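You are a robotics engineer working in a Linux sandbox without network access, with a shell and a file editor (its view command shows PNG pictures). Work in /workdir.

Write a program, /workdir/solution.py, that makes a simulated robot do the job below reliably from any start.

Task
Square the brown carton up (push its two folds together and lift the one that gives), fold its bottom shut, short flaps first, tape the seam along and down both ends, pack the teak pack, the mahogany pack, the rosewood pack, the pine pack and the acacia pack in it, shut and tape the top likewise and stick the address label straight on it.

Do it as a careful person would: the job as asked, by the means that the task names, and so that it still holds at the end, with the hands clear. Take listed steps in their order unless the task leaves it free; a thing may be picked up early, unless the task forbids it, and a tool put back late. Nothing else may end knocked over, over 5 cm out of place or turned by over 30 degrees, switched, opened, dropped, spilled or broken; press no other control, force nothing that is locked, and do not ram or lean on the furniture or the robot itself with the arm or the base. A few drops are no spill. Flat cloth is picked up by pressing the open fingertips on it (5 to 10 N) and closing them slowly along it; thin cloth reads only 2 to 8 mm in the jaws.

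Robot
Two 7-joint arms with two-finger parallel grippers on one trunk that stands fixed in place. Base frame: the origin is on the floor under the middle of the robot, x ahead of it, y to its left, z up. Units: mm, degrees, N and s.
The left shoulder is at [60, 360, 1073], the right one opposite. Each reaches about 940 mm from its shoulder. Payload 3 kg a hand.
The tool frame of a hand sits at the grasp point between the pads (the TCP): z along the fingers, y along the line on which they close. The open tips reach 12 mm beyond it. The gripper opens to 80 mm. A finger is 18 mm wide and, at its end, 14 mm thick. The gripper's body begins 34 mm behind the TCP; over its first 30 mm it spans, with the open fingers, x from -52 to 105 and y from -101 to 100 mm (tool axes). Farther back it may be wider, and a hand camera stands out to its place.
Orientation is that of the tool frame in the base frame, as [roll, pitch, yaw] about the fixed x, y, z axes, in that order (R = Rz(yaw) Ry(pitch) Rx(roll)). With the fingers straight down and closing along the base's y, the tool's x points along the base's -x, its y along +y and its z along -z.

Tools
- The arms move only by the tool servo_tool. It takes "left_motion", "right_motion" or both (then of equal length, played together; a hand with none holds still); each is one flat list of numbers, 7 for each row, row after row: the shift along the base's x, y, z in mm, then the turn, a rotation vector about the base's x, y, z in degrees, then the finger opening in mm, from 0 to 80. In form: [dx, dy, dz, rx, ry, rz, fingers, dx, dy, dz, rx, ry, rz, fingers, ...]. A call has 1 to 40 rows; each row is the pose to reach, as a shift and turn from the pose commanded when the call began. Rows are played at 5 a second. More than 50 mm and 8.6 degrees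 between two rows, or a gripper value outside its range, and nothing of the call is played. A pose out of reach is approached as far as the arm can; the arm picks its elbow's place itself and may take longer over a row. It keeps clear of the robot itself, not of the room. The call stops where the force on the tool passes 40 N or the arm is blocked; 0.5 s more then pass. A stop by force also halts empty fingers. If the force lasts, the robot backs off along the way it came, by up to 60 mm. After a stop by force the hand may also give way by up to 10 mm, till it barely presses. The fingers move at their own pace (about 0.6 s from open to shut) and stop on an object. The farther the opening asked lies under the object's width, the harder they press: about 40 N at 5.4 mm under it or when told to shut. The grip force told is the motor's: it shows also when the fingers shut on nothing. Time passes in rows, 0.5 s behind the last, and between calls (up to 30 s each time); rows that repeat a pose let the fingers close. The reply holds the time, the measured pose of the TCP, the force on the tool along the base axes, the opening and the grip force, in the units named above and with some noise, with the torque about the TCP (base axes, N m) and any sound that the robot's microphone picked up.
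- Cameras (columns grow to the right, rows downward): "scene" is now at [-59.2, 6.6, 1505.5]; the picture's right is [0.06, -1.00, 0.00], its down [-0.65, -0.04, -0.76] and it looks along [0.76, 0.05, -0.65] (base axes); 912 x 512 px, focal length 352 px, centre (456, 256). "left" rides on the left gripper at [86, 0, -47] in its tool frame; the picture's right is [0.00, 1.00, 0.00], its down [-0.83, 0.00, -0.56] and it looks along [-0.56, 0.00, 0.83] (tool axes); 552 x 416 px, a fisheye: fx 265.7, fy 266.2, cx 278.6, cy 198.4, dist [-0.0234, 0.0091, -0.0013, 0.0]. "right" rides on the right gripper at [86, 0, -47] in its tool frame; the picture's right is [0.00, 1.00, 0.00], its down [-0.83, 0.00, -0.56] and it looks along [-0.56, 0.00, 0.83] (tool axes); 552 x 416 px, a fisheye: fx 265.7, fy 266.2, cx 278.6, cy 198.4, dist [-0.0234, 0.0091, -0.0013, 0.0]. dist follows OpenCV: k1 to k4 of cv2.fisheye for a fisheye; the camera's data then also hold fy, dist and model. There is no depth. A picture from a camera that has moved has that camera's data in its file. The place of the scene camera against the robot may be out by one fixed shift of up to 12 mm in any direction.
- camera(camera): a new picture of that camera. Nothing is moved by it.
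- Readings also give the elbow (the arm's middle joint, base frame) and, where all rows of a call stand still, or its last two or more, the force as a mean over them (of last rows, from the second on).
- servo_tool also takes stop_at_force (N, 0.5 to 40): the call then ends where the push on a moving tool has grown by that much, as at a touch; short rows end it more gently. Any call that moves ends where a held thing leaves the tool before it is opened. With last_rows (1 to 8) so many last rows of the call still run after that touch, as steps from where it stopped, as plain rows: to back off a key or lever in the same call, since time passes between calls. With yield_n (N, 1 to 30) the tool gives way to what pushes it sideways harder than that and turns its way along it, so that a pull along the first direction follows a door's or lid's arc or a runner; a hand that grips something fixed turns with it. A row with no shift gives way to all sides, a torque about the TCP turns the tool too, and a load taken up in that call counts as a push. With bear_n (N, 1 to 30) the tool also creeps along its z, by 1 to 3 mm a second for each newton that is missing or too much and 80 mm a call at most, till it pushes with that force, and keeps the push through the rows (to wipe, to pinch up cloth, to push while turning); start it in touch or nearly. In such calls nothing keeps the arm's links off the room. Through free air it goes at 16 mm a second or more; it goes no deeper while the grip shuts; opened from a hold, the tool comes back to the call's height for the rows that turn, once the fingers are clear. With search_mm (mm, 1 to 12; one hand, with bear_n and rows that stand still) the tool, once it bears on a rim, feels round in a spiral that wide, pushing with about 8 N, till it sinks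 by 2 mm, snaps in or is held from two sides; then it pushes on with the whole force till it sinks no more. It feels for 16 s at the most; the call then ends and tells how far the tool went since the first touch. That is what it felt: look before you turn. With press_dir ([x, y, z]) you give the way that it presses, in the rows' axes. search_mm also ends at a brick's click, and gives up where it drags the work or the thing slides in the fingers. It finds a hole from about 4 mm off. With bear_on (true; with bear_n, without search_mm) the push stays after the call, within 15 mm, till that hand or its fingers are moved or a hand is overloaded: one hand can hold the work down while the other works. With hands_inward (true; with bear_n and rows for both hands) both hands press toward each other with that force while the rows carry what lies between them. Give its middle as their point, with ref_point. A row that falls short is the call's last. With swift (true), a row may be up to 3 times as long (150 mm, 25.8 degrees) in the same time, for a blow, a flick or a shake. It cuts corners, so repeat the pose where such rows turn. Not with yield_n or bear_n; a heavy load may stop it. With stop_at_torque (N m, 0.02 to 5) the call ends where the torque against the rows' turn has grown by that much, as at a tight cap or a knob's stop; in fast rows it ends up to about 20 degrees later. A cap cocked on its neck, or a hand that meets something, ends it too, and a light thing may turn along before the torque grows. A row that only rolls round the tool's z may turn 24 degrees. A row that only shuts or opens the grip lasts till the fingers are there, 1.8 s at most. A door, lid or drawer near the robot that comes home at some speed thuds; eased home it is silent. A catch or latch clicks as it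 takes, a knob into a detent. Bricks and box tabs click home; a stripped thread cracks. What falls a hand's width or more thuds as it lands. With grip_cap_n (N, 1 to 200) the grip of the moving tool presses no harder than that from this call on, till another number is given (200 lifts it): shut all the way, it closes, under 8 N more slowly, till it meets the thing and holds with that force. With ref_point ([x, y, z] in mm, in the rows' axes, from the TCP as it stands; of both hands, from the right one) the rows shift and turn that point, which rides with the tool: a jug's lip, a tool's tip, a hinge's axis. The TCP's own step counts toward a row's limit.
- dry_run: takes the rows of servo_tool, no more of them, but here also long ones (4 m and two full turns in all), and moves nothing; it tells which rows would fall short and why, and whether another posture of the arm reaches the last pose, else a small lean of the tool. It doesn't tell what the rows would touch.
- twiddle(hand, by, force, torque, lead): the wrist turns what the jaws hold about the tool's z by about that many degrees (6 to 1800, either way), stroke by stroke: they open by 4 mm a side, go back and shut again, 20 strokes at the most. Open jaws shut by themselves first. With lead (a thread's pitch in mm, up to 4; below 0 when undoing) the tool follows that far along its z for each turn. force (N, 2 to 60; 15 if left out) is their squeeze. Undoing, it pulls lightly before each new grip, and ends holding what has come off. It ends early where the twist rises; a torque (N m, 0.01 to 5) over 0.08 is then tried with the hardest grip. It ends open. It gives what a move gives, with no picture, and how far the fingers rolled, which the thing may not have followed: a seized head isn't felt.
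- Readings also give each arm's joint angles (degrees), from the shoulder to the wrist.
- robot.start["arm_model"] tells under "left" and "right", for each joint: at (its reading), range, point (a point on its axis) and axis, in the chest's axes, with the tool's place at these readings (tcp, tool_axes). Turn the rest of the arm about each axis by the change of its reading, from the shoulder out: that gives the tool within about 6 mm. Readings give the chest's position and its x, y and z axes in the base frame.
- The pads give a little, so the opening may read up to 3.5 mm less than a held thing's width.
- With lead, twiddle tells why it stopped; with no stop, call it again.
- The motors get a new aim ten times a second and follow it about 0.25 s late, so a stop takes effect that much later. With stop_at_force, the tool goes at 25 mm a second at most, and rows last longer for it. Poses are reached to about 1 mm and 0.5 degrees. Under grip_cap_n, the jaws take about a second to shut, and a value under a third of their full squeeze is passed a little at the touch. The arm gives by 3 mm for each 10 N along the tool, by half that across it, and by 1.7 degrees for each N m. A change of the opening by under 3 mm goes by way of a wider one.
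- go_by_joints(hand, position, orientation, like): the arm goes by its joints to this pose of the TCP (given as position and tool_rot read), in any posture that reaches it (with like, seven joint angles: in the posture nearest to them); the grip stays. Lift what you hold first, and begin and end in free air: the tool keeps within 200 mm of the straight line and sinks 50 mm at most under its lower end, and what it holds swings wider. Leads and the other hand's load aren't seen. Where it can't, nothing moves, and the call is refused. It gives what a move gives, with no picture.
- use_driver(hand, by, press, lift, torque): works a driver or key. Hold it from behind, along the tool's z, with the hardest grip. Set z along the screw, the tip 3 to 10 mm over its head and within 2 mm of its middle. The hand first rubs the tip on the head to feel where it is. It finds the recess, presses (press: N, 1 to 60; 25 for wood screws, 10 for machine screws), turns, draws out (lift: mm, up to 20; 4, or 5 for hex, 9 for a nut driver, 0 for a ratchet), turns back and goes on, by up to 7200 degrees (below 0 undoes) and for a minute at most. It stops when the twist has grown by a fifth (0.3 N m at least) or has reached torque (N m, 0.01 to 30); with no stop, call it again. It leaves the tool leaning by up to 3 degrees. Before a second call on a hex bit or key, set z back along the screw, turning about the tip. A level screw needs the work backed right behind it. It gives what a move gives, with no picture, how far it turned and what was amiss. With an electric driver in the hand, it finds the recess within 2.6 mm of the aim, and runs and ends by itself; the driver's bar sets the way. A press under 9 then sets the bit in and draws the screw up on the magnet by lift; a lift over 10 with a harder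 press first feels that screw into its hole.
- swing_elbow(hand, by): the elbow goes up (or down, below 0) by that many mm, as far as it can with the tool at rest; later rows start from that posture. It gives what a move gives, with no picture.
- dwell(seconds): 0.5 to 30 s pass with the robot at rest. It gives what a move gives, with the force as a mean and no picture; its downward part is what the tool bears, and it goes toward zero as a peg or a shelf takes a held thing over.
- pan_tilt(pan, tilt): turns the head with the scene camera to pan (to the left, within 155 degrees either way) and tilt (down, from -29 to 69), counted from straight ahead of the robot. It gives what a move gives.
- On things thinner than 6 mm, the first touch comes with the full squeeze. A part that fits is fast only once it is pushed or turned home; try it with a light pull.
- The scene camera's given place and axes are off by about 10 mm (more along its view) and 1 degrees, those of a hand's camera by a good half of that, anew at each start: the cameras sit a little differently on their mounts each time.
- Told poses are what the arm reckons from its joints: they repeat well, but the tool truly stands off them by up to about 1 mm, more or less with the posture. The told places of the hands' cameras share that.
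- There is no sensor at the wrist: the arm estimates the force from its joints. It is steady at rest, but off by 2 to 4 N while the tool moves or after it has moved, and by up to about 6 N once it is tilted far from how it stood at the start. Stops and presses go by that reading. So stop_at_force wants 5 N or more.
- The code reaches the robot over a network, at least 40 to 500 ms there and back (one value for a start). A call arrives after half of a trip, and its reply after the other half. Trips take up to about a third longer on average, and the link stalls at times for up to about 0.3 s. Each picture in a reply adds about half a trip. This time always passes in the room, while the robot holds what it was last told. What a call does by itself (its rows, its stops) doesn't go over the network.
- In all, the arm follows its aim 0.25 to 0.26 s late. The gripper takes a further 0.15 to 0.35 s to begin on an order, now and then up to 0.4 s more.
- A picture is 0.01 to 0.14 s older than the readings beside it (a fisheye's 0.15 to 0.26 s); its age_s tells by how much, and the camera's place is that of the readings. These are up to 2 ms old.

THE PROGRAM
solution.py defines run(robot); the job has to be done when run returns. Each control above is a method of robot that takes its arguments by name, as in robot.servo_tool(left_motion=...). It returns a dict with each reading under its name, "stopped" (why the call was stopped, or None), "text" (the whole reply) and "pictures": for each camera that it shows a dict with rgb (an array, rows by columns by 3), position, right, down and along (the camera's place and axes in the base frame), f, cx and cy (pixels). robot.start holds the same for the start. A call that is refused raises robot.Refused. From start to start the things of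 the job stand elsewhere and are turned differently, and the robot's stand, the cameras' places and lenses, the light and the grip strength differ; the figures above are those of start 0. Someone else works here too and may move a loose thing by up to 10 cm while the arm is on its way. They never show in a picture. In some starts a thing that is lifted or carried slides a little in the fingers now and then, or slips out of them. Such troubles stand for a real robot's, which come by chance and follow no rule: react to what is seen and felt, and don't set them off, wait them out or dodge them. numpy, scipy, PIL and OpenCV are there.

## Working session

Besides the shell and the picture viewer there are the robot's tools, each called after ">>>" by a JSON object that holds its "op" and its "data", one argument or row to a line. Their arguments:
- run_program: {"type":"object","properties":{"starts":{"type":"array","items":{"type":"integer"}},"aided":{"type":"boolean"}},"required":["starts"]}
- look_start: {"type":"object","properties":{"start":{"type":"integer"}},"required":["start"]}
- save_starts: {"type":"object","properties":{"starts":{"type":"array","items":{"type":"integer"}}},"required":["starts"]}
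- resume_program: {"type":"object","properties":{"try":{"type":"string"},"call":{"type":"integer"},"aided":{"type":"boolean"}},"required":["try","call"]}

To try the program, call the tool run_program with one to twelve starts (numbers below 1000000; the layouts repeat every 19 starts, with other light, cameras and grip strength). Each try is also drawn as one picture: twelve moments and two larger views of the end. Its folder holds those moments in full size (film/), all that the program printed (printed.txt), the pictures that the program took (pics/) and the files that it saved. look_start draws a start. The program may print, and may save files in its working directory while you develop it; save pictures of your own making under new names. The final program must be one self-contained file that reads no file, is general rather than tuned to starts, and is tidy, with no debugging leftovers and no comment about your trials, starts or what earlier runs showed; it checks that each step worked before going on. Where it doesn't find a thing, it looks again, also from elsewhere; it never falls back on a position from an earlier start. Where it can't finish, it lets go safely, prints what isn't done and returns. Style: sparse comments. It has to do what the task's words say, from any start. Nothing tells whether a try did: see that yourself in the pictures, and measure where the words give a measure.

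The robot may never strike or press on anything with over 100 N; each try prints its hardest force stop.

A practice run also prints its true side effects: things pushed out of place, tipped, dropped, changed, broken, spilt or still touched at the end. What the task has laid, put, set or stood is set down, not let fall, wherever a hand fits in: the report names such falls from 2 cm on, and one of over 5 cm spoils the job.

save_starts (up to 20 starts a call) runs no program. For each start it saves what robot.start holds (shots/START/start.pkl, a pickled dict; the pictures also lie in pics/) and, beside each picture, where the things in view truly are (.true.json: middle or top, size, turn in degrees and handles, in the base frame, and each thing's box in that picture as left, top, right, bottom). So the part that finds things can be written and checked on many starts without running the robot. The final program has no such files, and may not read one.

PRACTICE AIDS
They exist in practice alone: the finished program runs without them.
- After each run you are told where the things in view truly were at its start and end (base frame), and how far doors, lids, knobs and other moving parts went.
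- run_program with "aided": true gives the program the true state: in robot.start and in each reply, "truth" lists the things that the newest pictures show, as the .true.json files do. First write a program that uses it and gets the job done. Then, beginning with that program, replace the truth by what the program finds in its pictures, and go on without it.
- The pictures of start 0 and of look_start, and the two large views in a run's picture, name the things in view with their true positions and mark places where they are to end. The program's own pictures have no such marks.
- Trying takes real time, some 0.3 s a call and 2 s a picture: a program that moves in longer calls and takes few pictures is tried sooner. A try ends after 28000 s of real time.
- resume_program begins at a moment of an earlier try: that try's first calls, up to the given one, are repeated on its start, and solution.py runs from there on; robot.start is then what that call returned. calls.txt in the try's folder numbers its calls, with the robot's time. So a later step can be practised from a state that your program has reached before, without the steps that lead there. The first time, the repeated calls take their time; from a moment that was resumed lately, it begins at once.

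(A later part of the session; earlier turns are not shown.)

```bash
cd /workdir; ls; ls dev; wc -l dev/p1.py dev/p2.py dev/p3.py dev/dbg.py; cat dev/mk2.sh
```

```text
__pycache__
dev
pics
runs
shots
solution.py
start0
aid.py
box.py
c1.py
cmp.py
dbg.py
e1.py
e10.py
e11.py
e12.py
e13.py
e14.py
e15.py
e16.py
e17.py
e18.py
e19.py
e2.py
e20.py
e21.py
e22.py
e23.py
e3.py
e4.py
e5.py
e6.py
e7.py
e8.py
e9.py
ed.py
f1.py
f2.py
f3.py
f4.py
f5.py
f6.py
f7.py
g1.py
g2.py
gun.py
job.py
kin.py
last.sh
last2.sh
layouts.pkl
lib0.py
lib1.py
mk.sh
mk2.sh
mock.py
mont.py
off.py
p1.py
p2.py
p3.py
pp.sh
scan.py
see.py
sim.py
sq.py
study.py
t1.py
t2.py
t3.py
t4.py
t5.py
tools.py
  203 dev/p1.py
  212 dev/p2.py
  727 dev/p3.py
   74 dev/dbg.py
 1216 total
#!/bin/bash
cd /workdir/dev; cat p1.py p2.py p3.py "$@" > ../solution.py; python3 -m py_compile ../solution.py
```

```bash
cd /workdir/dev; cat p1.py
```

```text
"""Squares a flat carton, tapes its bottom shut, packs five packs, tapes the top shut and labels it."""
import contextlib
import functools
import itertools

import cv2
import numpy as np
from scipy.optimize import least_squares
from scipy.spatial.transform import Rotation as Rot

X, Y, Z = np.eye(3)
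FLAT = X + Y
HANDS = ('left', 'right')
TABLE = 740.
lerp = np.interp
norm = np.linalg.norm


class Trouble(Exception):
    pass


class OutOfReach(Trouble):
    pass


def expect(holds, otherwise):
    if not holds:
        raise Trouble(otherwise)


# Geometry. A pose is (place, axes, finger opening).

def A(*v): return np.array(v, float)
def sin(d): return np.sin(np.radians(d))
def cos(d): return np.cos(np.radians(d))
def unit(v): return v / norm(v)
def rot(axis, deg): return Rot.from_rotvec(unit(axis) * np.radians(deg)).as_matrix()
def angle(Ra, Rb): return np.degrees(Rot.from_matrix(Rb @ Ra.T).magnitude())
def heading(yaw): return A(cos(yaw), sin(yaw), 0)
def bearing(v): return np.degrees(np.arctan2(v[1], v[0]))
def wrap(a, period=360): return (a + period / 2) % period - period / 2
def ramp(v, lo, hi): return np.clip((v - lo) / (hi - lo), 0, 1)
def shifted(pose, d): return (pose[0] + d, *pose[1:])
def up(pose, h): return shifted(pose, Z * h)
def at_height(pose, z): return up(pose, max(0, z - pose[0][2]))
def turned(pose, c, Q, d=0): return c + d + Q @ (pose[0] - c), Q @ pose[1], pose[2]
def plane(o, u, v, us, vs): return o + np.asarray(us)[None, :, None] * u + np.asarray(vs)[:, None, None] * v


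def frame(z, x):
    z = unit(z)
    x = unit(x - z * (x @ z))
    return np.column_stack([x, np.cross(z, x), z])


DOWN = frame(-Z, -X)


def swing_twist(R):
    k = np.cross(-Z, R[:, 2])
    swing = k / (norm(k) + 1e-12) * np.arccos(np.clip(-R[2, 2], -1, 1))
    T = DOWN.T @ Rot.from_rotvec(-swing).as_matrix() @ R
    return swing, bearing(T[:, 0])


def patch(at, yaw, half, shift=(0, 0)):
    """A rectangle on the table."""
    Q = np.array([[cos(yaw), -sin(yaw)], [sin(yaw), cos(yaw)]])
    return at[:2] + Q @ shift, Q, A(*half)


def room(these, those):
    """The least gap between two sets of rectangles."""
    gaps = [1e3]
    for (p, P, h), (q, Q, k) in itertools.product(these, those):
        C = np.abs(P.T @ Q)
        gaps.append(max(*(np.abs((q - p) @ P) - h - C @ k), *(np.abs((q - p) @ Q) - k - C.T @ h)))
    return min(gaps)


# The robot

SAFE = 1080.
PARK = {'left': (A(430, 470, 1100), DOWN, 80), 'right': (A(430, -470, 1100), DOWN, 80)}


class Bot:
    def __init__(self, robot):
        self.robot, self.last = robot, dict(robot.start)
        self.aim = {h: (self.pos(h), self.ori(h), 80) for h in HANDS}
        self.shoulder = {h: self.last['chest position'] + A(*self.last['arm_model'][h]['point'][0]) @ np.array(self.last['chest axes'])
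                         for h in HANDS}
        self.sounds, self.pictures = [], {}
        self.mount, self.table = {}, {}

    def pos(self, h): return A(*self.last[h + '_position'])
    def ori(self, h): return Rot.from_euler('xyz', self.last[h + '_tool_rot'], degrees=True).as_matrix()
    def gap(self, h): return self.last[h + '_finger_gap']
    def holds(self, h): return self.aim[h][2] == 0 and self.gap(h) > 10
    def span(self, h, p): return norm((p - self.shoulder[h])[:2])

    def give(self, h):
        """How far the hand is pushed off its aim: about 1.8 N for each mm."""
        return self.pos(h) - self.aim[h][0]

    def take(self, reply):
        self.last.update(reply)
        for line in reply['text'].split('\n'):
            if line.startswith('heard:'):
                self.sounds += line[6:].replace(',', ' ').split()
        return reply

    def roll(self, h, pose):
        """The last joint's angle at a pose, with the elbow up."""
        p, R = pose[:2]
        z, S = R[:, 2], self.shoulder[h]
        fore = unit(p - S - 100 * Z)
        for _ in range(3):
            side = unit(fore - z * (fore @ z))
            to = p - 207 * z - 88 * side - S
            d = unit(to)
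            a = np.degrees(np.arccos(np.clip((to @ to + 393 ** 2 - 327 ** 2) / (786 * norm(to)), -1, 1))) - 12
            fore = d * cos(a) - unit(Z - d * d[2]) * sin(a)
        return wrap(bearing(side @ R * A(-1, 1, 1)) * (1 if h == 'right' else -1) + 45) - 45

    def between(self, h, a, b):
        """Poses from a to b as a function of 0..1, the wrist rolling the way its range allows; and the turn's size."""
        size = angle(a[1], b[1])
        if size < 40:
            v = Rot.from_matrix(b[1] @ a[1].T).as_rotvec()
            return lambda t: (a[0] + (b[0] - a[0]) * t, Rot.from_rotvec(v * t).as_matrix() @ a[1], b[2]), size
        (sa, ta), (sb, tb) = swing_twist(a[1]), swing_twist(b[1])
        roll = (self.roll(h, b) - self.roll(h, a)) * (1 if h == 'right' else -1)
        twist = roll + wrap(tb - ta - roll)

        def at(t):
            return a[0] + (b[0] - a[0]) * t, Rot.from_rotvec(sa + (sb - sa) * t).as_matrix() @ DOWN @ rot(Z, ta + twist * t), b[2]
        return at, 12 * max(angle(at(i / 12)[1], at((i + 1) / 12)[1]) for i in range(12))

    def go(self, left=None, right=None, step=45., turn=8.2, hold=0, **options):
        """Takes each hand through its list of poses; what a pose leaves out stays as it is."""
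        ways = {h: w if isinstance(w, list) else [w] for h, w in zip(HANDS, (left, right)) if w is not None}
        now = {h: self.aim[h] for h in ways}
        rows = {h: [] for h in ways}
        for k in range(max(map(len, ways.values()))):
            legs, n = {}, 1
            for h, w in ways.items():
                to = tuple(c if v is None else v for v, c in zip((*w[min(k, len(w) - 1)], None, None), now[h]))
                legs[h], size = self.between(h, now[h], to)
                n = max(n, int(np.ceil(max(norm(to[0] - now[h][0]) / step, size / turn) - 1e-6)))
                now[h] = to
            for h in ways:
                rows[h] += [legs[h]((i + 1) / n) for i in range(n)]
        self.play({h: r + r[-1:] * hold for h, r in rows.items()}, **options)

    def play(self, rows, **options):
        self.pictures = {}
        for i in range(0, len(next(iter(rows.values()))), 40):
            motion = {}
            for h, r in rows.items():
                p0, R0, _ = self.aim[h]
                motion[h + '_motion'] = [float(v) for p, R, g in r[i:i + 40]
                                         for v in (*(p - p0), *Rot.from_matrix(R @ R0.T).as_rotvec(degrees=True), g)]
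            reply = self.take(self.robot.servo_tool(**motion, **options))
            self.aim.update({h: r[i:i + 40][-1] for h, r in rows.items()})
            if reply['stopped'] or 'as far as the arm can' in reply['text']:
                for h in HANDS if reply['stopped'] else rows:
                    self.aim[h] = (self.pos(h), self.ori(h), self.aim[h][2])
                raise Trouble(reply['stopped']) if reply['stopped'] else OutOfReach('a pose is out of reach')

    def mv(self, h, *way, **options):
        self.go(**{h: list(way)}, **options)

    def grip(self, h, opening, hold=1):
        self.mv(h, (None, None, opening), hold=hold)

    def elbows_up(self, hands):
        for h in hands:
            with contextlib.suppress(self.robot.Refused):
                self.take(self.robot.swing_elbow(hand=h, by=300))

    def reach(self, z, **poses):
        """Brings hands up to a height, across with the elbows up, and down to their poses."""
        if any(self.aim[h][0][2] < z - 5 for h in poses):
            with contextlib.suppress(OutOfReach):
                self.go(**{h: at_height(self.aim[h], z) for h in poses})
        self.elbows_up([h for h, p in poses.items() if angle(self.aim[h][1], p[1]) > 60])
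        self.go(**{h: at_height(p, z) for h, p in poses.items()})
        self.elbows_up(poses)
        if any(p[0][2] < z for p in poses.values()):
            self.go(**poses)

    def park(self, *hands):
        poses = {h: PARK[h] for h in hands or HANDS if norm(self.aim[h][0] - PARK[h][0]) > 5}
        if poses:
            self.reach(1030, **poses)

    def shoot(self, camera):
        if camera not in self.pictures:
            picture = self.take(self.robot.camera(camera=camera))['pictures'][camera]
            self.pictures[camera] = Cam(picture, self.mount.get(camera, np.zeros(6)), self.table.get(camera))
        return self.pictures[camera]
```

```bash
cd /workdir/dev; cat p2.py
```

```text
# Seeing

SAG = 1.5


class Cam:
    """A picture with its camera; fix is the mount's correction in the camera's own axes (mm, degrees)."""

    def __init__(self, pic, fix=np.zeros(6), table=None):
        self.pic, self.rgb, self.table = pic, pic['rgb'], table
        R = np.column_stack([pic['right'], pic['down'], pic['along']])
        self.eye = pic['position'] + R @ fix[:3] - Z * SAG
        self.R = R @ Rot.from_rotvec(fix[3:], degrees=True).as_matrix()
        self.f, self.c = A(pic['f'], pic.get('fy', pic['f'])), A(pic['cx'], pic['cy'])
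        self.dist = pic['dist'] if pic.get('model') == 'fisheye' else None

    def clear(self):
        """Where the picture isn't taken up by the lens's rim or the open fingers."""
        h, w = self.rgb.shape[:2]
        u, v = np.meshgrid(np.arange(w) - self.c[0], np.arange(h) - self.c[1])
        return (np.hypot(u, v) < 268) & (v < 170) & ((v < 78) | (np.abs(u) < 45) | (np.abs(u) > 215)) | (self.dist is None)

    def tint(self):
        """Log brightness, red over green and green over blue, all against the table's."""
        r, g, b = np.moveaxis(np.log((cv2.GaussianBlur(self.rgb.astype(np.float32), (0, 0), .6) + 8) / (self.table + 8)), 2, 0)
        return (r + g + b) / 3, r - g, g - b

    def like(self, colour):
        return COLOURS[colour](*self.tint)

    def bend(self, t):
        return t * np.polyval([*self.dist[::-1], 1], t * t)

    def px(self, P):
        q = (P - self.eye) @ self.R
        if self.dist is None:
            return q[..., :2] / np.maximum(q[..., 2:], 1e-6) * self.f + self.c
        r = np.hypot(q[..., :1], q[..., 1:2]) + 1e-9
        return q[..., :2] / r * self.bend(np.arctan2(r, q[..., 2:])) * self.f + self.c

    def on(self, uv, z):
        m = (uv - self.c) / self.f
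        r = np.hypot(m[..., :1], m[..., 1:]) + 1e-9
        t = np.arctan(r) if self.dist is None else r
        for _ in range(0 if self.dist is None else 5):
            t = t + r - self.bend(t)
        ray = np.concatenate([m / r * np.sin(t), np.cos(t)], -1) @ self.R.T
        return self.eye + ray * (z - self.eye[2]) / ray[..., 2:]

    def at(self, image, P):
        """The image's values at these points of the room; NaN where they are out of view."""
        uv = self.px(P).astype(np.float32)
        uv = uv.reshape(-1, *uv.shape[-2:])
        image = np.where(self.clear if image.ndim == 2 else self.clear[..., None], image, np.nan).astype(np.float32)
        return cv2.remap(image, uv, None, cv2.INTER_LINEAR, borderValue=(np.nan,) * 4).reshape(P.shape[:-1] + image.shape[2:])


def eye_pose(eye, yaw, tilt, roll=0):
    """The hand's pose for its camera at eye; with no tilt the fingers point down and it looks 34 degrees ahead."""
    R = rot(Z, yaw) @ DOWN @ rot(X, roll) @ rot(Y, tilt)
    return eye - R @ A(86, 0, -47), R, 80


def mount_error(pics):
    """From pictures taken while the camera turned on the spot: the correction under which they agree on the table."""
    fix, level, res = np.zeros(6), TABLE + 25, 1.2
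    grid = plane(A(560, pics[0]['position'][1], level), X, Y, np.arange(-20, 340, res), np.arange(-270, 270, res))
    for reach_px in (16, 5):
        cams = [Cam(p, fix) for p in pics]
        maps = [c.at(cv2.GaussianBlur(np.sqrt(c.rgb.mean(2)), (0, 0), .7), grid) for c in cams]
        pairs, m = [], 11 + reach_px
        for i, j in itertools.combinations(range(len(pics)), 2):
            mask = cv2.erode(np.isfinite(maps[i] + maps[j]).astype(np.uint8), np.ones((2 * m + 3,) * 2), borderValue=0)
            corners = cv2.goodFeaturesToTrack(np.nan_to_num(maps[i]), 60, .01, 12, mask=mask, blockSize=7)
            found = []
            for u, v in [] if corners is None else corners[:, 0].astype(int):
                fit = cv2.matchTemplate(maps[j][v - m:v + m + 1, u - m:u + m + 1], maps[i][v - 11:v + 12, u - 11:u + 12], cv2.TM_CCOEFF_NORMED)
                _, best, _, (a, b) = cv2.minMaxLoc(fit)
                if best > .85 and 0 < min(a, b) and max(a, b) < 2 * reach_px:
                    patch = fit[b - 1:b + 2, a - 1:a + 2].astype(float)
                    gv, gu = np.gradient(patch)
                    cross = (gu[2, 1] - gu[0, 1]) / 2
                    H = np.array([[np.diff(patch[1], 2)[0], cross], [cross, np.diff(patch[:, 1], 2)[0]]])
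                    if np.linalg.eigvalsh(H)[1] < -.01:
                        d = A(a, b) - reach_px - np.linalg.solve(H, [gu[1, 1], gv[1, 1]])
                        found.append((cams[i].px(grid[v, u]), cams[j].px(grid[v, u] + A(*d, 0) * res)))
            if found:
                pairs.append((i, j, np.array(found)))

        def misfit(x):
            cs = [Cam(p, x) for p in pics]
            return np.concatenate([(cs[i].on(uv[:, 0], level) - cs[j].on(uv[:, 1], level))[:, :2].ravel() for i, j, uv in pairs] + [x / A(10, 10, 10, 1, 1, 1)])

        out = least_squares(misfit, fix, loss='soft_l1', f_scale=.5, x_scale=A(1, 1, 1, .1, .1, .1))
        fix = out.x
    expect(len(out.fun) > 120 and np.median(np.abs(out.fun)) < 1, "a hand camera's pictures don't agree")
    return fix


def table_colour(cams, y):
    seen = np.vstack([c.at(c.rgb, plane(A(570, y, TABLE), X, Y, range(0, 320, 5), range(-450, 450, 5))).reshape(-1, 3) for c in cams])
    seen = seen[np.argsort(seen.sum(1))][:np.isfinite(seen[:, 0]).sum()]
    return np.median(seen[len(seen) // 10:len(seen) // 2], 0)


def hue(a0, b0, spread, least):
    return lambda l, a, b: np.exp(-((a - a0) ** 2 + (b - b0) ** 2) / (2 * spread ** 2)) * ramp(l, least - .35, least)


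COLOURS = {
    'brown': lambda l, a, b: ramp(.5 * a + .87 * b, .07, .2) * ramp(b - a, -.3, -.1),
    'red': lambda l, a, b: ramp(a - b, .3, .65),
    'white': hue(-.04, -.01, .1, .75),
    'teak': hue(.29, .51, .11, 0), 'mahogany': hue(.6, .27, .14, -.2), 'rosewood': hue(.34, -.14, .13, -.4),
    'pine': hue(.01, .19, .065, .7), 'acacia': hue(.125, .29, .07, .4),
}


class Part:
    """A block or disc of one colour, in its thing's axes, with heights above the table."""

    def __init__(self, colour, at, size, heights, disc=False):
        self.colour, self.at, self.half, self.disc = colour, A(*at), A(*size) / 2, disc
        self.levels = sorted({TABLE + z for z in heights})

    def depth(self, u, v):
        """How far points lie within the footprint."""
        u, v = np.abs(u - self.at[0]), np.abs(v - self.at[1])
        return self.half[0] - np.hypot(u, v) if self.disc else np.minimum(self.half[0] - u, self.half[1] - v)

    def outline(self, eye):
        """Points of the outline as seen from the eye, and the edge's outward direction at each."""
        (a, b), lo, hi = self.half, self.levels[0], self.levels[-1]
        ring = [heading(t) * a for t in range(0, 360, 15)] if self.disc else [A(a, b, 0), A(-a, b, 0), A(-a, -b, 0), A(a, -b, 0)]
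        ring = [p + A(*self.at, 0) for p in ring]
        sides = [(p, q, unit(np.cross(q - p, Z))) for p, q in zip(ring, ring[1:] + ring[:1])]
        edges = []
        for (p, q, n), (_, _, m) in zip(sides, sides[1:] + sides[:1]):
            faces = (eye - q) @ n > 0
            z = Z * (lo if faces else hi)
            edges.append((p + z, q + z, n))
            if hi > lo + 30 and faces != ((eye - q) @ m > 0):
                edges.append((q + Z * lo, q + Z * hi, m if faces else n))
        points, outs = [], []
        for p, q, n in edges:
            count = max(1, int(norm(q - p) / 7))
            for t in (np.arange(count) + 1) / (count + 1):
                out = unit(np.cross(q - p, p + (q - p) * t - eye))
                points.append(p + (q - p) * t)
                outs.append(-out if out @ (p - np.mean(ring, 0) - Z * (lo + hi) / 2) < 0 else out)
        return np.array(points), np.array(outs)


def search(cams, parts, at, within, yaws, res=3.):
    """The place and turn at which every part's footprint best shows its colour; and how well, up to 1."""
    n = int(max(norm(np.abs(p.at) + p.half) for p in parts) / res) + 6
    xs, ys = (np.arange(-int(w / res) - n, int(w / res) + n + 1) * res for w in np.broadcast_to(within, 2))
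    hulls = []
    for p in parts:
        seen = np.array([np.min([c.at(c.like(p.colour), plane(A(at[0], at[1], z), X, Y, xs, ys)) for z in p.levels], 0) for c in cams])
        count = np.isfinite(seen).sum(0)
        hulls.append(np.where(count, np.nansum(seen, 0) / np.maximum(count, 1), .3).astype(np.float32))
    u, v = np.meshgrid(*[np.arange(-n, n + 1) * res] * 2)
    best = (-1, None, None)
    for yaw in yaws:
        scores = []
        for p, hull in zip(parts, hulls):
            d = p.depth(u * cos(yaw) + v * sin(yaw), v * cos(yaw) - u * sin(yaw))
            inside, ring = (d > 1) & (d < 30), (d < -1) & (d > -14)
            scores.append(cv2.matchTemplate(hull, (inside / inside.sum() - ring / ring.sum()).astype(np.float32), cv2.TM_CCORR))
        _, score, _, (i, j) = cv2.minMaxLoc((np.min(scores, 0) + np.mean(scores, 0)) / 2)
        best = max(best, (score, A(at[0] + xs[i + n], at[1] + ys[j + n], TABLE), yaw), key=lambda b: b[0])
    return best


def refine(cams, parts, at, yaw):
    """Draws the parts' outlines onto the edges in the pictures; also tells the share of the outline that fits."""
    maps = [(c, p, np.dstack([cv2.GaussianBlur(c.rgb.astype(np.float32), (0, 0), .7), c.like(p.colour)])) for c in cams for p in parts]
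    for within in (9, 5, 3):
        Q, steps = rot(Z, yaw), np.arange(-2 * within - 6, 2 * within + 7) / 2
        rows, total = [], 0
        for c, p, image in maps:
            points, outs = (v @ Q.T for v in p.outline((c.eye - at * FLAT) @ Q))
            pixel = norm(points + at * FLAT - c.eye, axis=1) / c.f[0]
            across = c.at(image, (points + at * FLAT)[:, None] + outs[:, None] * (pixel[:, None] * steps)[..., None])
            for point, out, size, line in zip(points, outs, pixel, across):
                if np.isfinite(line).all():
                    total += 1
                    slope, fall = norm(line[2:, :3] - line[:-2, :3], axis=1), line[:-12, 3] - line[12:, 3]
                    k = np.argmax(slope[5:-5] * fall)
                    if fall[k] > .35:
                        weight = np.maximum(slope[k + 3:k + 8] - slope[k + 5] / 2, 1e-6)
                        rows.append(A(*out[:2], np.cross(point, out)[2] * np.pi / 180, weight @ steps[k + 4:k + 9] / weight.sum() * size) / size)
        if len(rows) < 12:
            return at, yaw, 0.
        rows = np.array(rows)
        fit = least_squares(lambda x: np.r_[rows[:, :3] @ x - rows[:, 3], x / 10], np.zeros(3), loss='cauchy', f_scale=within / 5)
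        at, yaw = at + A(*fit.x[:2], 0), yaw + fit.x[2]
    return at, yaw, (np.abs(fit.fun[:-3]) < 1.5).sum() / total


def find(cams, parts, at, within, yaws):
    """A thing's place on the table and its turn, or None."""
    score, at, yaw = search(cams, parts, at, within, yaws)
    if score > .4:
        at, yaw, fit = refine(cams, parts, at, yaw)
        if fit > .35:
            return at, yaw
```

```bash
cd /workdir/dev; sed -n 1,380p p3.py
```

```text
# The things

WOODS = ('teak', 'mahogany', 'rosewood', 'pine', 'acacia')
LONG, WIDE, CARD = 121.5, 87., 1.75
BASE = LONG + CARD, WIDE + CARD
BOTTOM_UP, UPRIGHT = 183., 98.2
PACK, FLOOR, FEEDER = 28., 3.5, 75.
LOOKS = {
    'flat carton': ([Part('brown', (0, -85), (273, 406), (2, 11))], range(-48, 49, 3)),
    'open carton': ([Part('brown', (0, 0), (273, 247), (1, 177))], range(-42, 43, 3)),
    'tape gun': ([Part('red', (-89, -17.5), (130, 22), (16, 42)), Part('red', (35.5, 9.5), (76, 76), [54.5], disc=True)], range(-180, 180, 5)),
    'label': ([Part('white', (0, 0), (114.6, 76.6), [FEEDER])], range(-90, 90, 5)),
    **{wood: ([Part('white', (0, 0), (47, 47), [PACK])] + [Part(wood, (u, 0), (25, 46), [PACK]) for u in (-35.5, 35.5)], range(-90, 90, 8))
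       for wood in WOODS},
}


def footprint(name, at, yaw):
    if name == 'tape gun':
        return [patch(at, yaw, (88, 64), (66, 0)), patch(at, yaw, (67, 12), (-89, -17))]
    return [patch(at, yaw, (71, 60), (14, 0)) if name == 'label' else patch(at, yaw, (48, 23))]


class Box:
    """A standing carton: its middle on the table, s along the seam, n across it, its upper creases at rim."""

    def __init__(self, c, yaw, hinge):
        self.c, self.yaw, self.hinge = A(c[0], c[1], TABLE), yaw, hinge
        self.s, self.n = heading(yaw), heading(yaw - 90)
        self.rim = self.c + Z * hinge
        self.top = self.rim + Z * 5.3
        self.base = [patch(self.c, yaw, BASE)]

    def facing(self, yaw):
        return Box(self.c, yaw + wrap(self.yaw - yaw, 180), self.hinge)


def seam_hold(box, h):
    """A fingertip on each long flap, at the seam's near end."""
    R = frame(-Z * cos(35) - box.s * sin(35), box.s)
    return box.top + box.s * 95 + Z * h - R @ A(9, 0, 12), R, 80


def side_hold(box, h, out=0):
    R = frame(-Z * cos(40) - box.n * sin(40), box.n)
    return box.top + box.n * (58 + out) - box.s * 10 + Z * h - R @ A(9, 0, 12), R, 60


def gun_grip(u, w, at, opening=0):
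    """The hand on the gun's handle, pitched so that the handle's end bears on the camera and can't sag."""
    return at, frame(np.cross(u, w) * cos(19) + u * sin(19), -u), opening


def gun_pick(at, yaw):
    u, w = heading(yaw), heading(yaw - 90)
    return gun_grip(u, w, at + Z * 29 - u * 38 + w * 17, 50)


def label_grip(tip, u, pitch, side, skew, opening=0):
    R = frame(u * cos(pitch) - Z * sin(pitch), side * np.cross(Z, u)) @ rot(Y, skew)
    return tip - R[:, 2] * 12, R, opening


# The job

NEAR = 780.
SEAM = 184.


class Job:
    def __init__(self, robot):
        self.b = Bot(robot)
        self.seen, self.middle = {}, 0.
        self.box = self.place = self.gun_rest = None
        self.gun_slid = np.zeros(3)

    def steps(self):
        def seal(end, bend):
            return [(f"fold the {end}'s short flaps", self.fold_short, *bend),
                    ('turn the carton', self.swing, SEAM - 180),
                    (f"fold the {end}'s long flaps", self.fold_long),
                    (f"tape the {end}'s seam and one end", self.tape, True),
                    ('turn the carton round', self.spin, SEAM + 180),
                    (f"tape the {end}'s other end", self.tape, False)]

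        return [('find the things', self.take_stock),
                ('square the carton', self.square),
                ('stand it bottom up', self.stand_up),
                *seal('bottom', (160, 0, 4)),
                ('turn the carton', self.spin, 270),
                ('lay it on its side', self.lay_down),
                ('stand it upright', self.set_upright),
                *[(f'pack the {wood} pack', self.pack, wood) for wood in WOODS],
                ('bring the carton to the middle', self.centre),
                *seal('top', (141, 9, 25)),
                ('stick the label on', self.label),
                ('put the tape gun back', self.tidy)]

    def attempt(self, step, *arguments):
        """Tries a step a few times; tells what went wrong last, or None."""
        for _ in range(4):
            try:
                return step(*arguments)
            except (Trouble, self.b.robot.Refused) as trouble:
                why = str(trouble)
                self.withdraw()
        return why

    def withdraw(self):
        """Sets down what the hands hold and brings them up clear."""
        b = self.b
        quietly = contextlib.suppress(Trouble, b.robot.Refused)
        apart = (b.aim['left'][0] - b.aim['right'][0]) * FLAT
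        if norm(apart) < 330 and all(b.aim[h][2] for h in HANDS):
            with quietly:
                b.go(*[shifted(b.aim[h], unit(apart) * k * 18) for h, k in zip(HANDS, (1, -1))], step=10)
        for h in HANDS:
            with quietly:
                if b.holds(h):
                    b.mv(h, up(b.aim[h], TABLE + 24 - b.aim[h][0][2]), stop_at_force=10)
            with quietly:
                if b.aim[h][2] == 0:
                    b.grip(h, 58)
            with quietly:
                b.mv(h, at_height(b.aim[h], 1030), step=25)
        with quietly:
            b.park()

    # Finding

    def take_stock(self):
        b = self.b
        b.park()
        b.table['scene'] = b.shoot('scene').table = table_colour([b.shoot('scene')], 0)
        flat = find([b.shoot('scene')], LOOKS['flat carton'][0], A(720, 50), (170, 450), LOOKS['flat carton'][1])
        self.middle = flat[0][1] - 60 if flat else 0.
        pics = {h: [] for h in HANDS}
        for yaw, *lean in ((0, 2), (0, 48), (70, 28), (0, 28, 25), (0, 28, -25), (-70, 28)):
            b.go(*[eye_pose(A(610, self.middle + k * 290, 1070), yaw * k, *lean) for k in (1, -1)], hold=1)
            for h in HANDS:
                pics[h].append(b.shoot(h).pic)
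        cams = {}
        for h in HANDS:
            b.mount[h] = mount_error(pics[h])
            b.table[h] = table_colour([Cam(p, b.mount[h]) for p in pics[h]], self.middle)
            cams[h] = [Cam(p, b.mount[h], b.table[h]) for p in pics[h]]
        for name in ('flat carton', 'tape gun', 'label', *WOODS):
            parts, yaws = LOOKS[name]
            rough = self.survey(parts, yaws)
            self.seen[name] = find(cams['left' if rough[0][1] > self.middle else 'right'], parts, rough[0], 50, yaws) or rough

    def survey(self, parts, yaws):
        """Searches the whole table, from the head and then from the hands at several places."""
        b, whole = self.b, (A(745, self.middle), (235, 720), yaws)
        b.park()
        found = find([b.shoot('scene')], parts, *whole)
        for x, y, yaw in ((600, 260, 0), (680, 170, 0), (620, 430, -30)):
            if not found:
                b.reach(SAFE, **{h: eye_pose(A(x, self.middle + k * y, 1130), yaw * k, 5) for h, k in zip(HANDS, (1, -1))})
                found = find([b.shoot('left')], parts, *whole) or find([b.shoot('right')], parts, *whole)
        expect(found, 'it is nowhere to be seen')
        return found

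    def locate(self, name, hover, z, drift=15):
        """Looks at a thing from the poses that hover gives for it, till it is where the hands came to see it."""
        b, (parts, yaws) = self.b, LOOKS[name]
        for _ in range(5):
            at, yaw = self.seen[name]
            poses = hover(at, yaw)
            b.reach(z, **poses)
            found = find([b.shoot(h) for h in poses], parts, at, 130, yaws)
            self.seen[name] = found or self.survey(parts, yaws)
            if found and norm(found[0] - at) < drift and abs(wrap(found[1] - yaw, 180)) < drift:
                return found
        raise Trouble(f"the {name} can't be made out")

    def overview(self, at, _=None):
        eyes = [A(at[0] - 130, at[1] + k * 250, SAFE + 45) for k in (1, -1)]
        return {h: eye_pose(eye, bearing(at - eye), 5) for h, eye in zip(HANDS, eyes)}

    def see_box(self, half=BASE):
        """Measures the standing carton; its yaw is the one nearest to what was expected."""
        b, box = self.b, self.box
        parts, at = [Part('brown', (0, 0), 2 * A(*half), (1, box.hinge))], box.c
        for _ in range(4):
            poses = self.overview(at)
            if any(norm(b.aim[h][0] - poses[h][0]) > 40 for h in HANDS):
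                b.reach(box.rim[2] + 130, **poses)
            found = find([b.shoot(h) for h in HANDS], parts, at, 130, range(0, 180, 4))
            if found and norm(found[0] - at) < 40:
                self.box = Box(*found, box.hinge).facing(box.yaw)
                return self.box
            at = (found or self.survey(parts, range(0, 180, 4)))[0]
        raise Trouble("the carton can't be made out")

    def others(self, *but):
        return [p for name, pose in self.seen.items() if name not in but and 'carton' not in name for p in footprint(name, *pose)]

    def choose_place(self):
        """The place nearest the robot's middle where the carton has room to turn."""
        at, yaw = self.seen['tape gun']
        others = self.others() + footprint('tape gun', at + self.gun_shift(at, yaw, []), yaw)

        def cost(c):
            free = room([patch(c, turn, BASE) for turn in range(0, 180, 20)], others)
            return abs(c[1] + 20) / 10 + (675 - c[0]) / 3 + max(0, 30 - free) + 3 * max(0, 12 - free)
        self.place = min((A(x, y, TABLE) for x in (660, 675) for y in range(-170, 171, 10)), key=cost)

    # Setting the carton up

    def square(self):
        """Squeezes the folds till the right one rises, then lifts that one past square, since the card springs back."""
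        b = self.b

        def at_fold(o, e, side, a, z, tilt, opening, ahead=0):
            R = frame(-Z * cos(tilt) - side * e * sin(tilt), side * e)
            return o + e * a + np.cross(e, Z) * ahead + Z * z - R @ A(-9, 0, 12), R, opening

        def hover(at, yaw):
            return {h: at_fold(at, heading(yaw + 90), k, a, 110, 5, 80) for h, k, a in zip(HANDS, (1, -1), (125, -295))}

        o, yaw = self.locate('flat carton', hover, 900)
        f, e = heading(yaw), heading(yaw + 90)

        def squeeze(t, pre):
            shift, tilt = 170 * (cos(2) - cos(t)), lerp(t, [40, 64], [5, 21])
            return (at_fold(o, e, 1, 120 + 3.5 * sin(t) - shift - pre, 1 + 18 * sin(tilt), tilt, 60),
                    at_fold(o, e, -1, -121.5 - 170 * cos(t) - shift + pre, 170 * sin(t) - 1, -12, 30, -8))

        def lift(t, pre=None, down=None):
            pre = lerp(t, [6, 12, 25, 80, 92], [4, 6, 3, 2.5, 1]) if pre is None else pre
            down = lerp(t, [75, 88, 110, 130], [1, 7, 5, 3]) if down is None else down
            foot = -120 - 170 * (cos(2) - cos(min(t, 75)))
            rock, rise = lerp(t, [25, 75, 88, 100], [0, 12, 12, 0]), lerp(t, [25, 75, 88], [0, 12, 12])
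            tilt, wall = max(5 + rise, min(t, 88) - 40), t + rock
            left = at_fold(o, e, 1, foot + 240 * cos(rise) + 3.5 * sin(wall) - pre - 4 * sin(tilt), 2.6 + 240 * sin(rise), tilt, 60)
            u, v = e * cos(rock) + Z * sin(rock), Z * cos(rock) - e * sin(rock)
            R = frame(-v * cos(12) + u * sin(12), -f)
            touch = -3.5 * sin(wall) + (9 - 3.5 * cos(wall)) * .21 if wall < 78 else max((9 * cos(wall) - 3.5) / sin(wall), -9.2)
            corner = o + e * (foot - 170 * cos(t)) + Z * (3.5 + 170 * sin(t))
            return left, (corner + u * (touch + pre) - v * (9 + down) - R @ A(0, -30, 12), R, 60)

        def both(pairs, **options):
            b.go(*map(list, zip(*pairs)), **options)

        both([[up(p, 22) for p in squeeze(2, -7)]], step=25)
        both([squeeze(2, -7)], step=5)
        both([squeeze(2, 16)], step=4, hold=2)
        expect((b.give('left') - b.give('right')) @ e > 12, "the folds aren't between the hands")
        both([squeeze(t, lerp(t, [4, 10, 22], [16, 9, 3])) for t in (3, 4, 5, 6, 7, 8, 10, 12, *range(13, 65, 3))], hold=1)
        b.robot.dwell(seconds=6)
        back = [(squeeze(t, lerp(t, [12, 30], [-8, 0]))[0], squeeze(t, 0)[1]) for t in range(60, 11, -4)]
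        both(back + [(back[-1][0], shifted(back[-1][1], Z * z - e * 6)) for z in (0, 70)])
        left, right = lift(6, -8, 0)
        b.go(left, [up(right, 70), up(right, 25), right], step=25)
        both([lift(t) for t in (6, *range(6, 88, 3), 88)], hold=1)
        b.go([shifted(lift(88)[0], e * a + Z * z) for a, z in ((0, -15), (8, -20), (25, -15), (50, 30), (150, 160))],
             [lift(t)[1] for t in (90, 93, 96, 100, 100)], step=12)
        b.mv('right', *[lift(t)[1] for t in np.arange(100, 133, 2.5)], hold=2)
        b.robot.dwell(seconds=15)
        off = shifted(lift(100, -2, -2)[1], Z * 4 - e * 30)
        b.mv('right', *[lift(t, -2, -2)[1] for t in range(130, 100, -5)], off)
        b.mv('right', shifted(off, e * 70), step=8, hold=1)
        b.mv('right', shifted(off, e * 55), shifted(off, e * 55 + Z * 80))
        self.seen['open carton'] = o - e * 121, yaw
        self.locate('open carton', self.overview, 1000, 40)

    def roll(self, middle, yaw, grip, to):
        """Takes the carton by its end walls and turns it a quarter away from the robot; middle and to are the walls'."""
        b, s, n = self.b, heading(yaw), heading(yaw - 90)

        def hands(pre, Q=np.eye(3), d=0):
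            poses = []
            for k in (1, -1):
                R = frame(-s * k * cos(25) + n * sin(25), -n)
                poses.append(turned((middle + grip + s * k * (123.5 - pre) - R @ A(9, 0, 12), R, 20), middle, Q, d))
            return poses

        def held():
            expect((b.give('left') - b.give('right')) @ unit(b.pos('left') - b.pos('right')) > 7, "the carton isn't between the hands")

        b.reach(1000, **{h: up(p, 45) for h, p in zip(HANDS, hands(-40))})
        b.go(*hands(-15), step=20)
        b.go(*hands(7), step=6, hold=2)
        held()
        way = []
        for a in (0, 5, 15, 30, 45, 60, 75, 85, 90):
            z = lerp(a, [0, 15, 45, 75, 90], [max(860, middle[2] + 20), 905, 935, max(900, to[2] + 35), to[2] + 15])
            k = ramp(a, 15, 85)
            way.append(hands(7, rot(Z, (90 - yaw) * k) @ rot(s, a), (to - middle) * FLAT * k + Z * (z - middle[2])))
        b.go(*map(list, zip(*way)), hold=1)
        held()
        Q = rot(Z, 90 - yaw) @ rot(s, 90)
        b.go(*hands(7, Q, to - middle - Z), step=5, hold=1)
        b.go(*hands(-8, Q, to - middle - Z), step=5)
        b.go(*[[p, at_height(p, 1000)] for p in hands(-40, Q, to - middle + Z * 30)])

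    def stand_up(self):
        at, yaw = self.locate('open carton', self.overview, 1000, 40)
        self.choose_place()
        self.roll(at + Z * 88.5, yaw + 90, Z * 52, self.place + Z * 137)
        self.box = Box(self.place, 90, BOTTOM_UP)

    def lay_down(self):
        box = self.see_box().facing(90)
        self.roll(box.c + Z * 135, box.yaw, Z * 5, self.place + X * 42 + Z * 88.5)
        self.box = Box(self.place, 90, 2 * WIDE)

    def set_upright(self):
        box = self.see_box((BASE[0], 94.5)).facing(90)
        self.roll(box.c + box.n * 42 + Z * 88.5, box.yaw, Z * 52 - box.n * 25, self.place + Z * 53.3)
        self.box = Box(self.place, 90, UPRIGHT)

    # Turning it

    def swing(self, yaw, to=None):
        """Turns and slides the open carton by its near long flap."""
        b, to = self.b, self.place if to is None else to
        for _ in range(4):
            box = self.see_box().facing((90 + yaw) / 2)
            if norm(box.c - to) < 8 and abs(box.yaw - yaw) < 5:
                return
            pinch = box.rim - box.n * WIDE + Z * 70, frame(-Z, box.s), 44
            b.reach(pinch[0][2] + 60, left=up(pinch, 40), right=PARK['right'])
            b.mv('left', pinch, step=10)
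            b.grip('left', 0)
            expect(b.gap('left') > 1, "the flap isn't between the fingers")
            n = int(max(abs(yaw - box.yaw) / 4.5, norm(to - box.c) / 12)) + 2
            b.mv('left', *[turned(up(pinch, 1), box.c, rot(Z, (yaw - box.yaw) * t), (to - box.c) * t)[:2] for t in np.linspace(0, 1, n)], hold=1)
            b.grip('left', 44)
            b.mv('left', up(b.aim['left'], 60))
            self.box = Box(to, yaw, box.hinge)
        raise Trouble("the carton doesn't follow the hand")

    def centre(self):
        self.choose_place()
        self.swing(90)

    def spin(self, yaw):
        """Turns the shut carton between both hands, by one pair of walls after the other."""
        b, first = self.b, 45 - 1.6 * bearing(self.place)
        for _ in range(3):
            box = self.see_box()
            if norm(box.c - self.place) < 15 and abs(yaw - box.yaw) < 5:
                return
            while abs(yaw - box.yaw) > 1e-3:
                quarters = int(np.floor((box.yaw - first + 1) / 90))
                side = box.yaw - 90 * quarters
                turn = min(yaw - box.yaw, first + 90 - side)

                def hands(pre, t=0., lift=0):
                    poses = []
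                    for n in (heading(side), -heading(side)):
                        R = frame(-Z * cos(8) - n * sin(8), n)
                        pose = box.top + n * (BASE[quarters % 2] - pre) + Z * (lift - 24) - R @ A(-9, 0, 12), R, 70
                        poses.append(turned(pose, box.c, rot(Z, turn * t), (self.place - box.c) * t))
                    return poses

                b.reach(box.top[2] + 45, **dict(zip(HANDS, hands(-14, 0, 35))))
                b.go(*hands(-14), step=12)
                b.go(*hands(4.5), step=6, hold=1)
                expect((b.give('left') - b.give('right')) @ heading(side) > 3, "the carton isn't between the hands")
                b.go(*map(list, zip(*[hands(4.5, t) for t in np.linspace(0, 1, int(abs(turn) / 6 + norm(self.place - box.c) / 15) + 2)])), hold=1)
                b.go(*map(list, zip(hands(-2, 1), hands(-14, 1), hands(-14, 1, 55))), step=25)
                self.box = box = Box(self.place, box.yaw + turn, box.hinge)
        raise Trouble("the carton doesn't follow the hands")

    # Shutting it

    def fold_short(self, most, push, wait):
        """Bends both short flaps far into the carton, so that they spring back no higher than level."""
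        b, box = self.b, self.see_box().facing(90)

        def hands(a, h):
            return [(box.rim + k * box.s * (LONG - a + 54) + box.n * 26 + Z * (h + 12), frame(-Z, -box.n), 80) for k in (1, -1)]

        def both(path, **options):
            b.go(*map(list, zip(*[hands(*p) for p in path])), **options)
```

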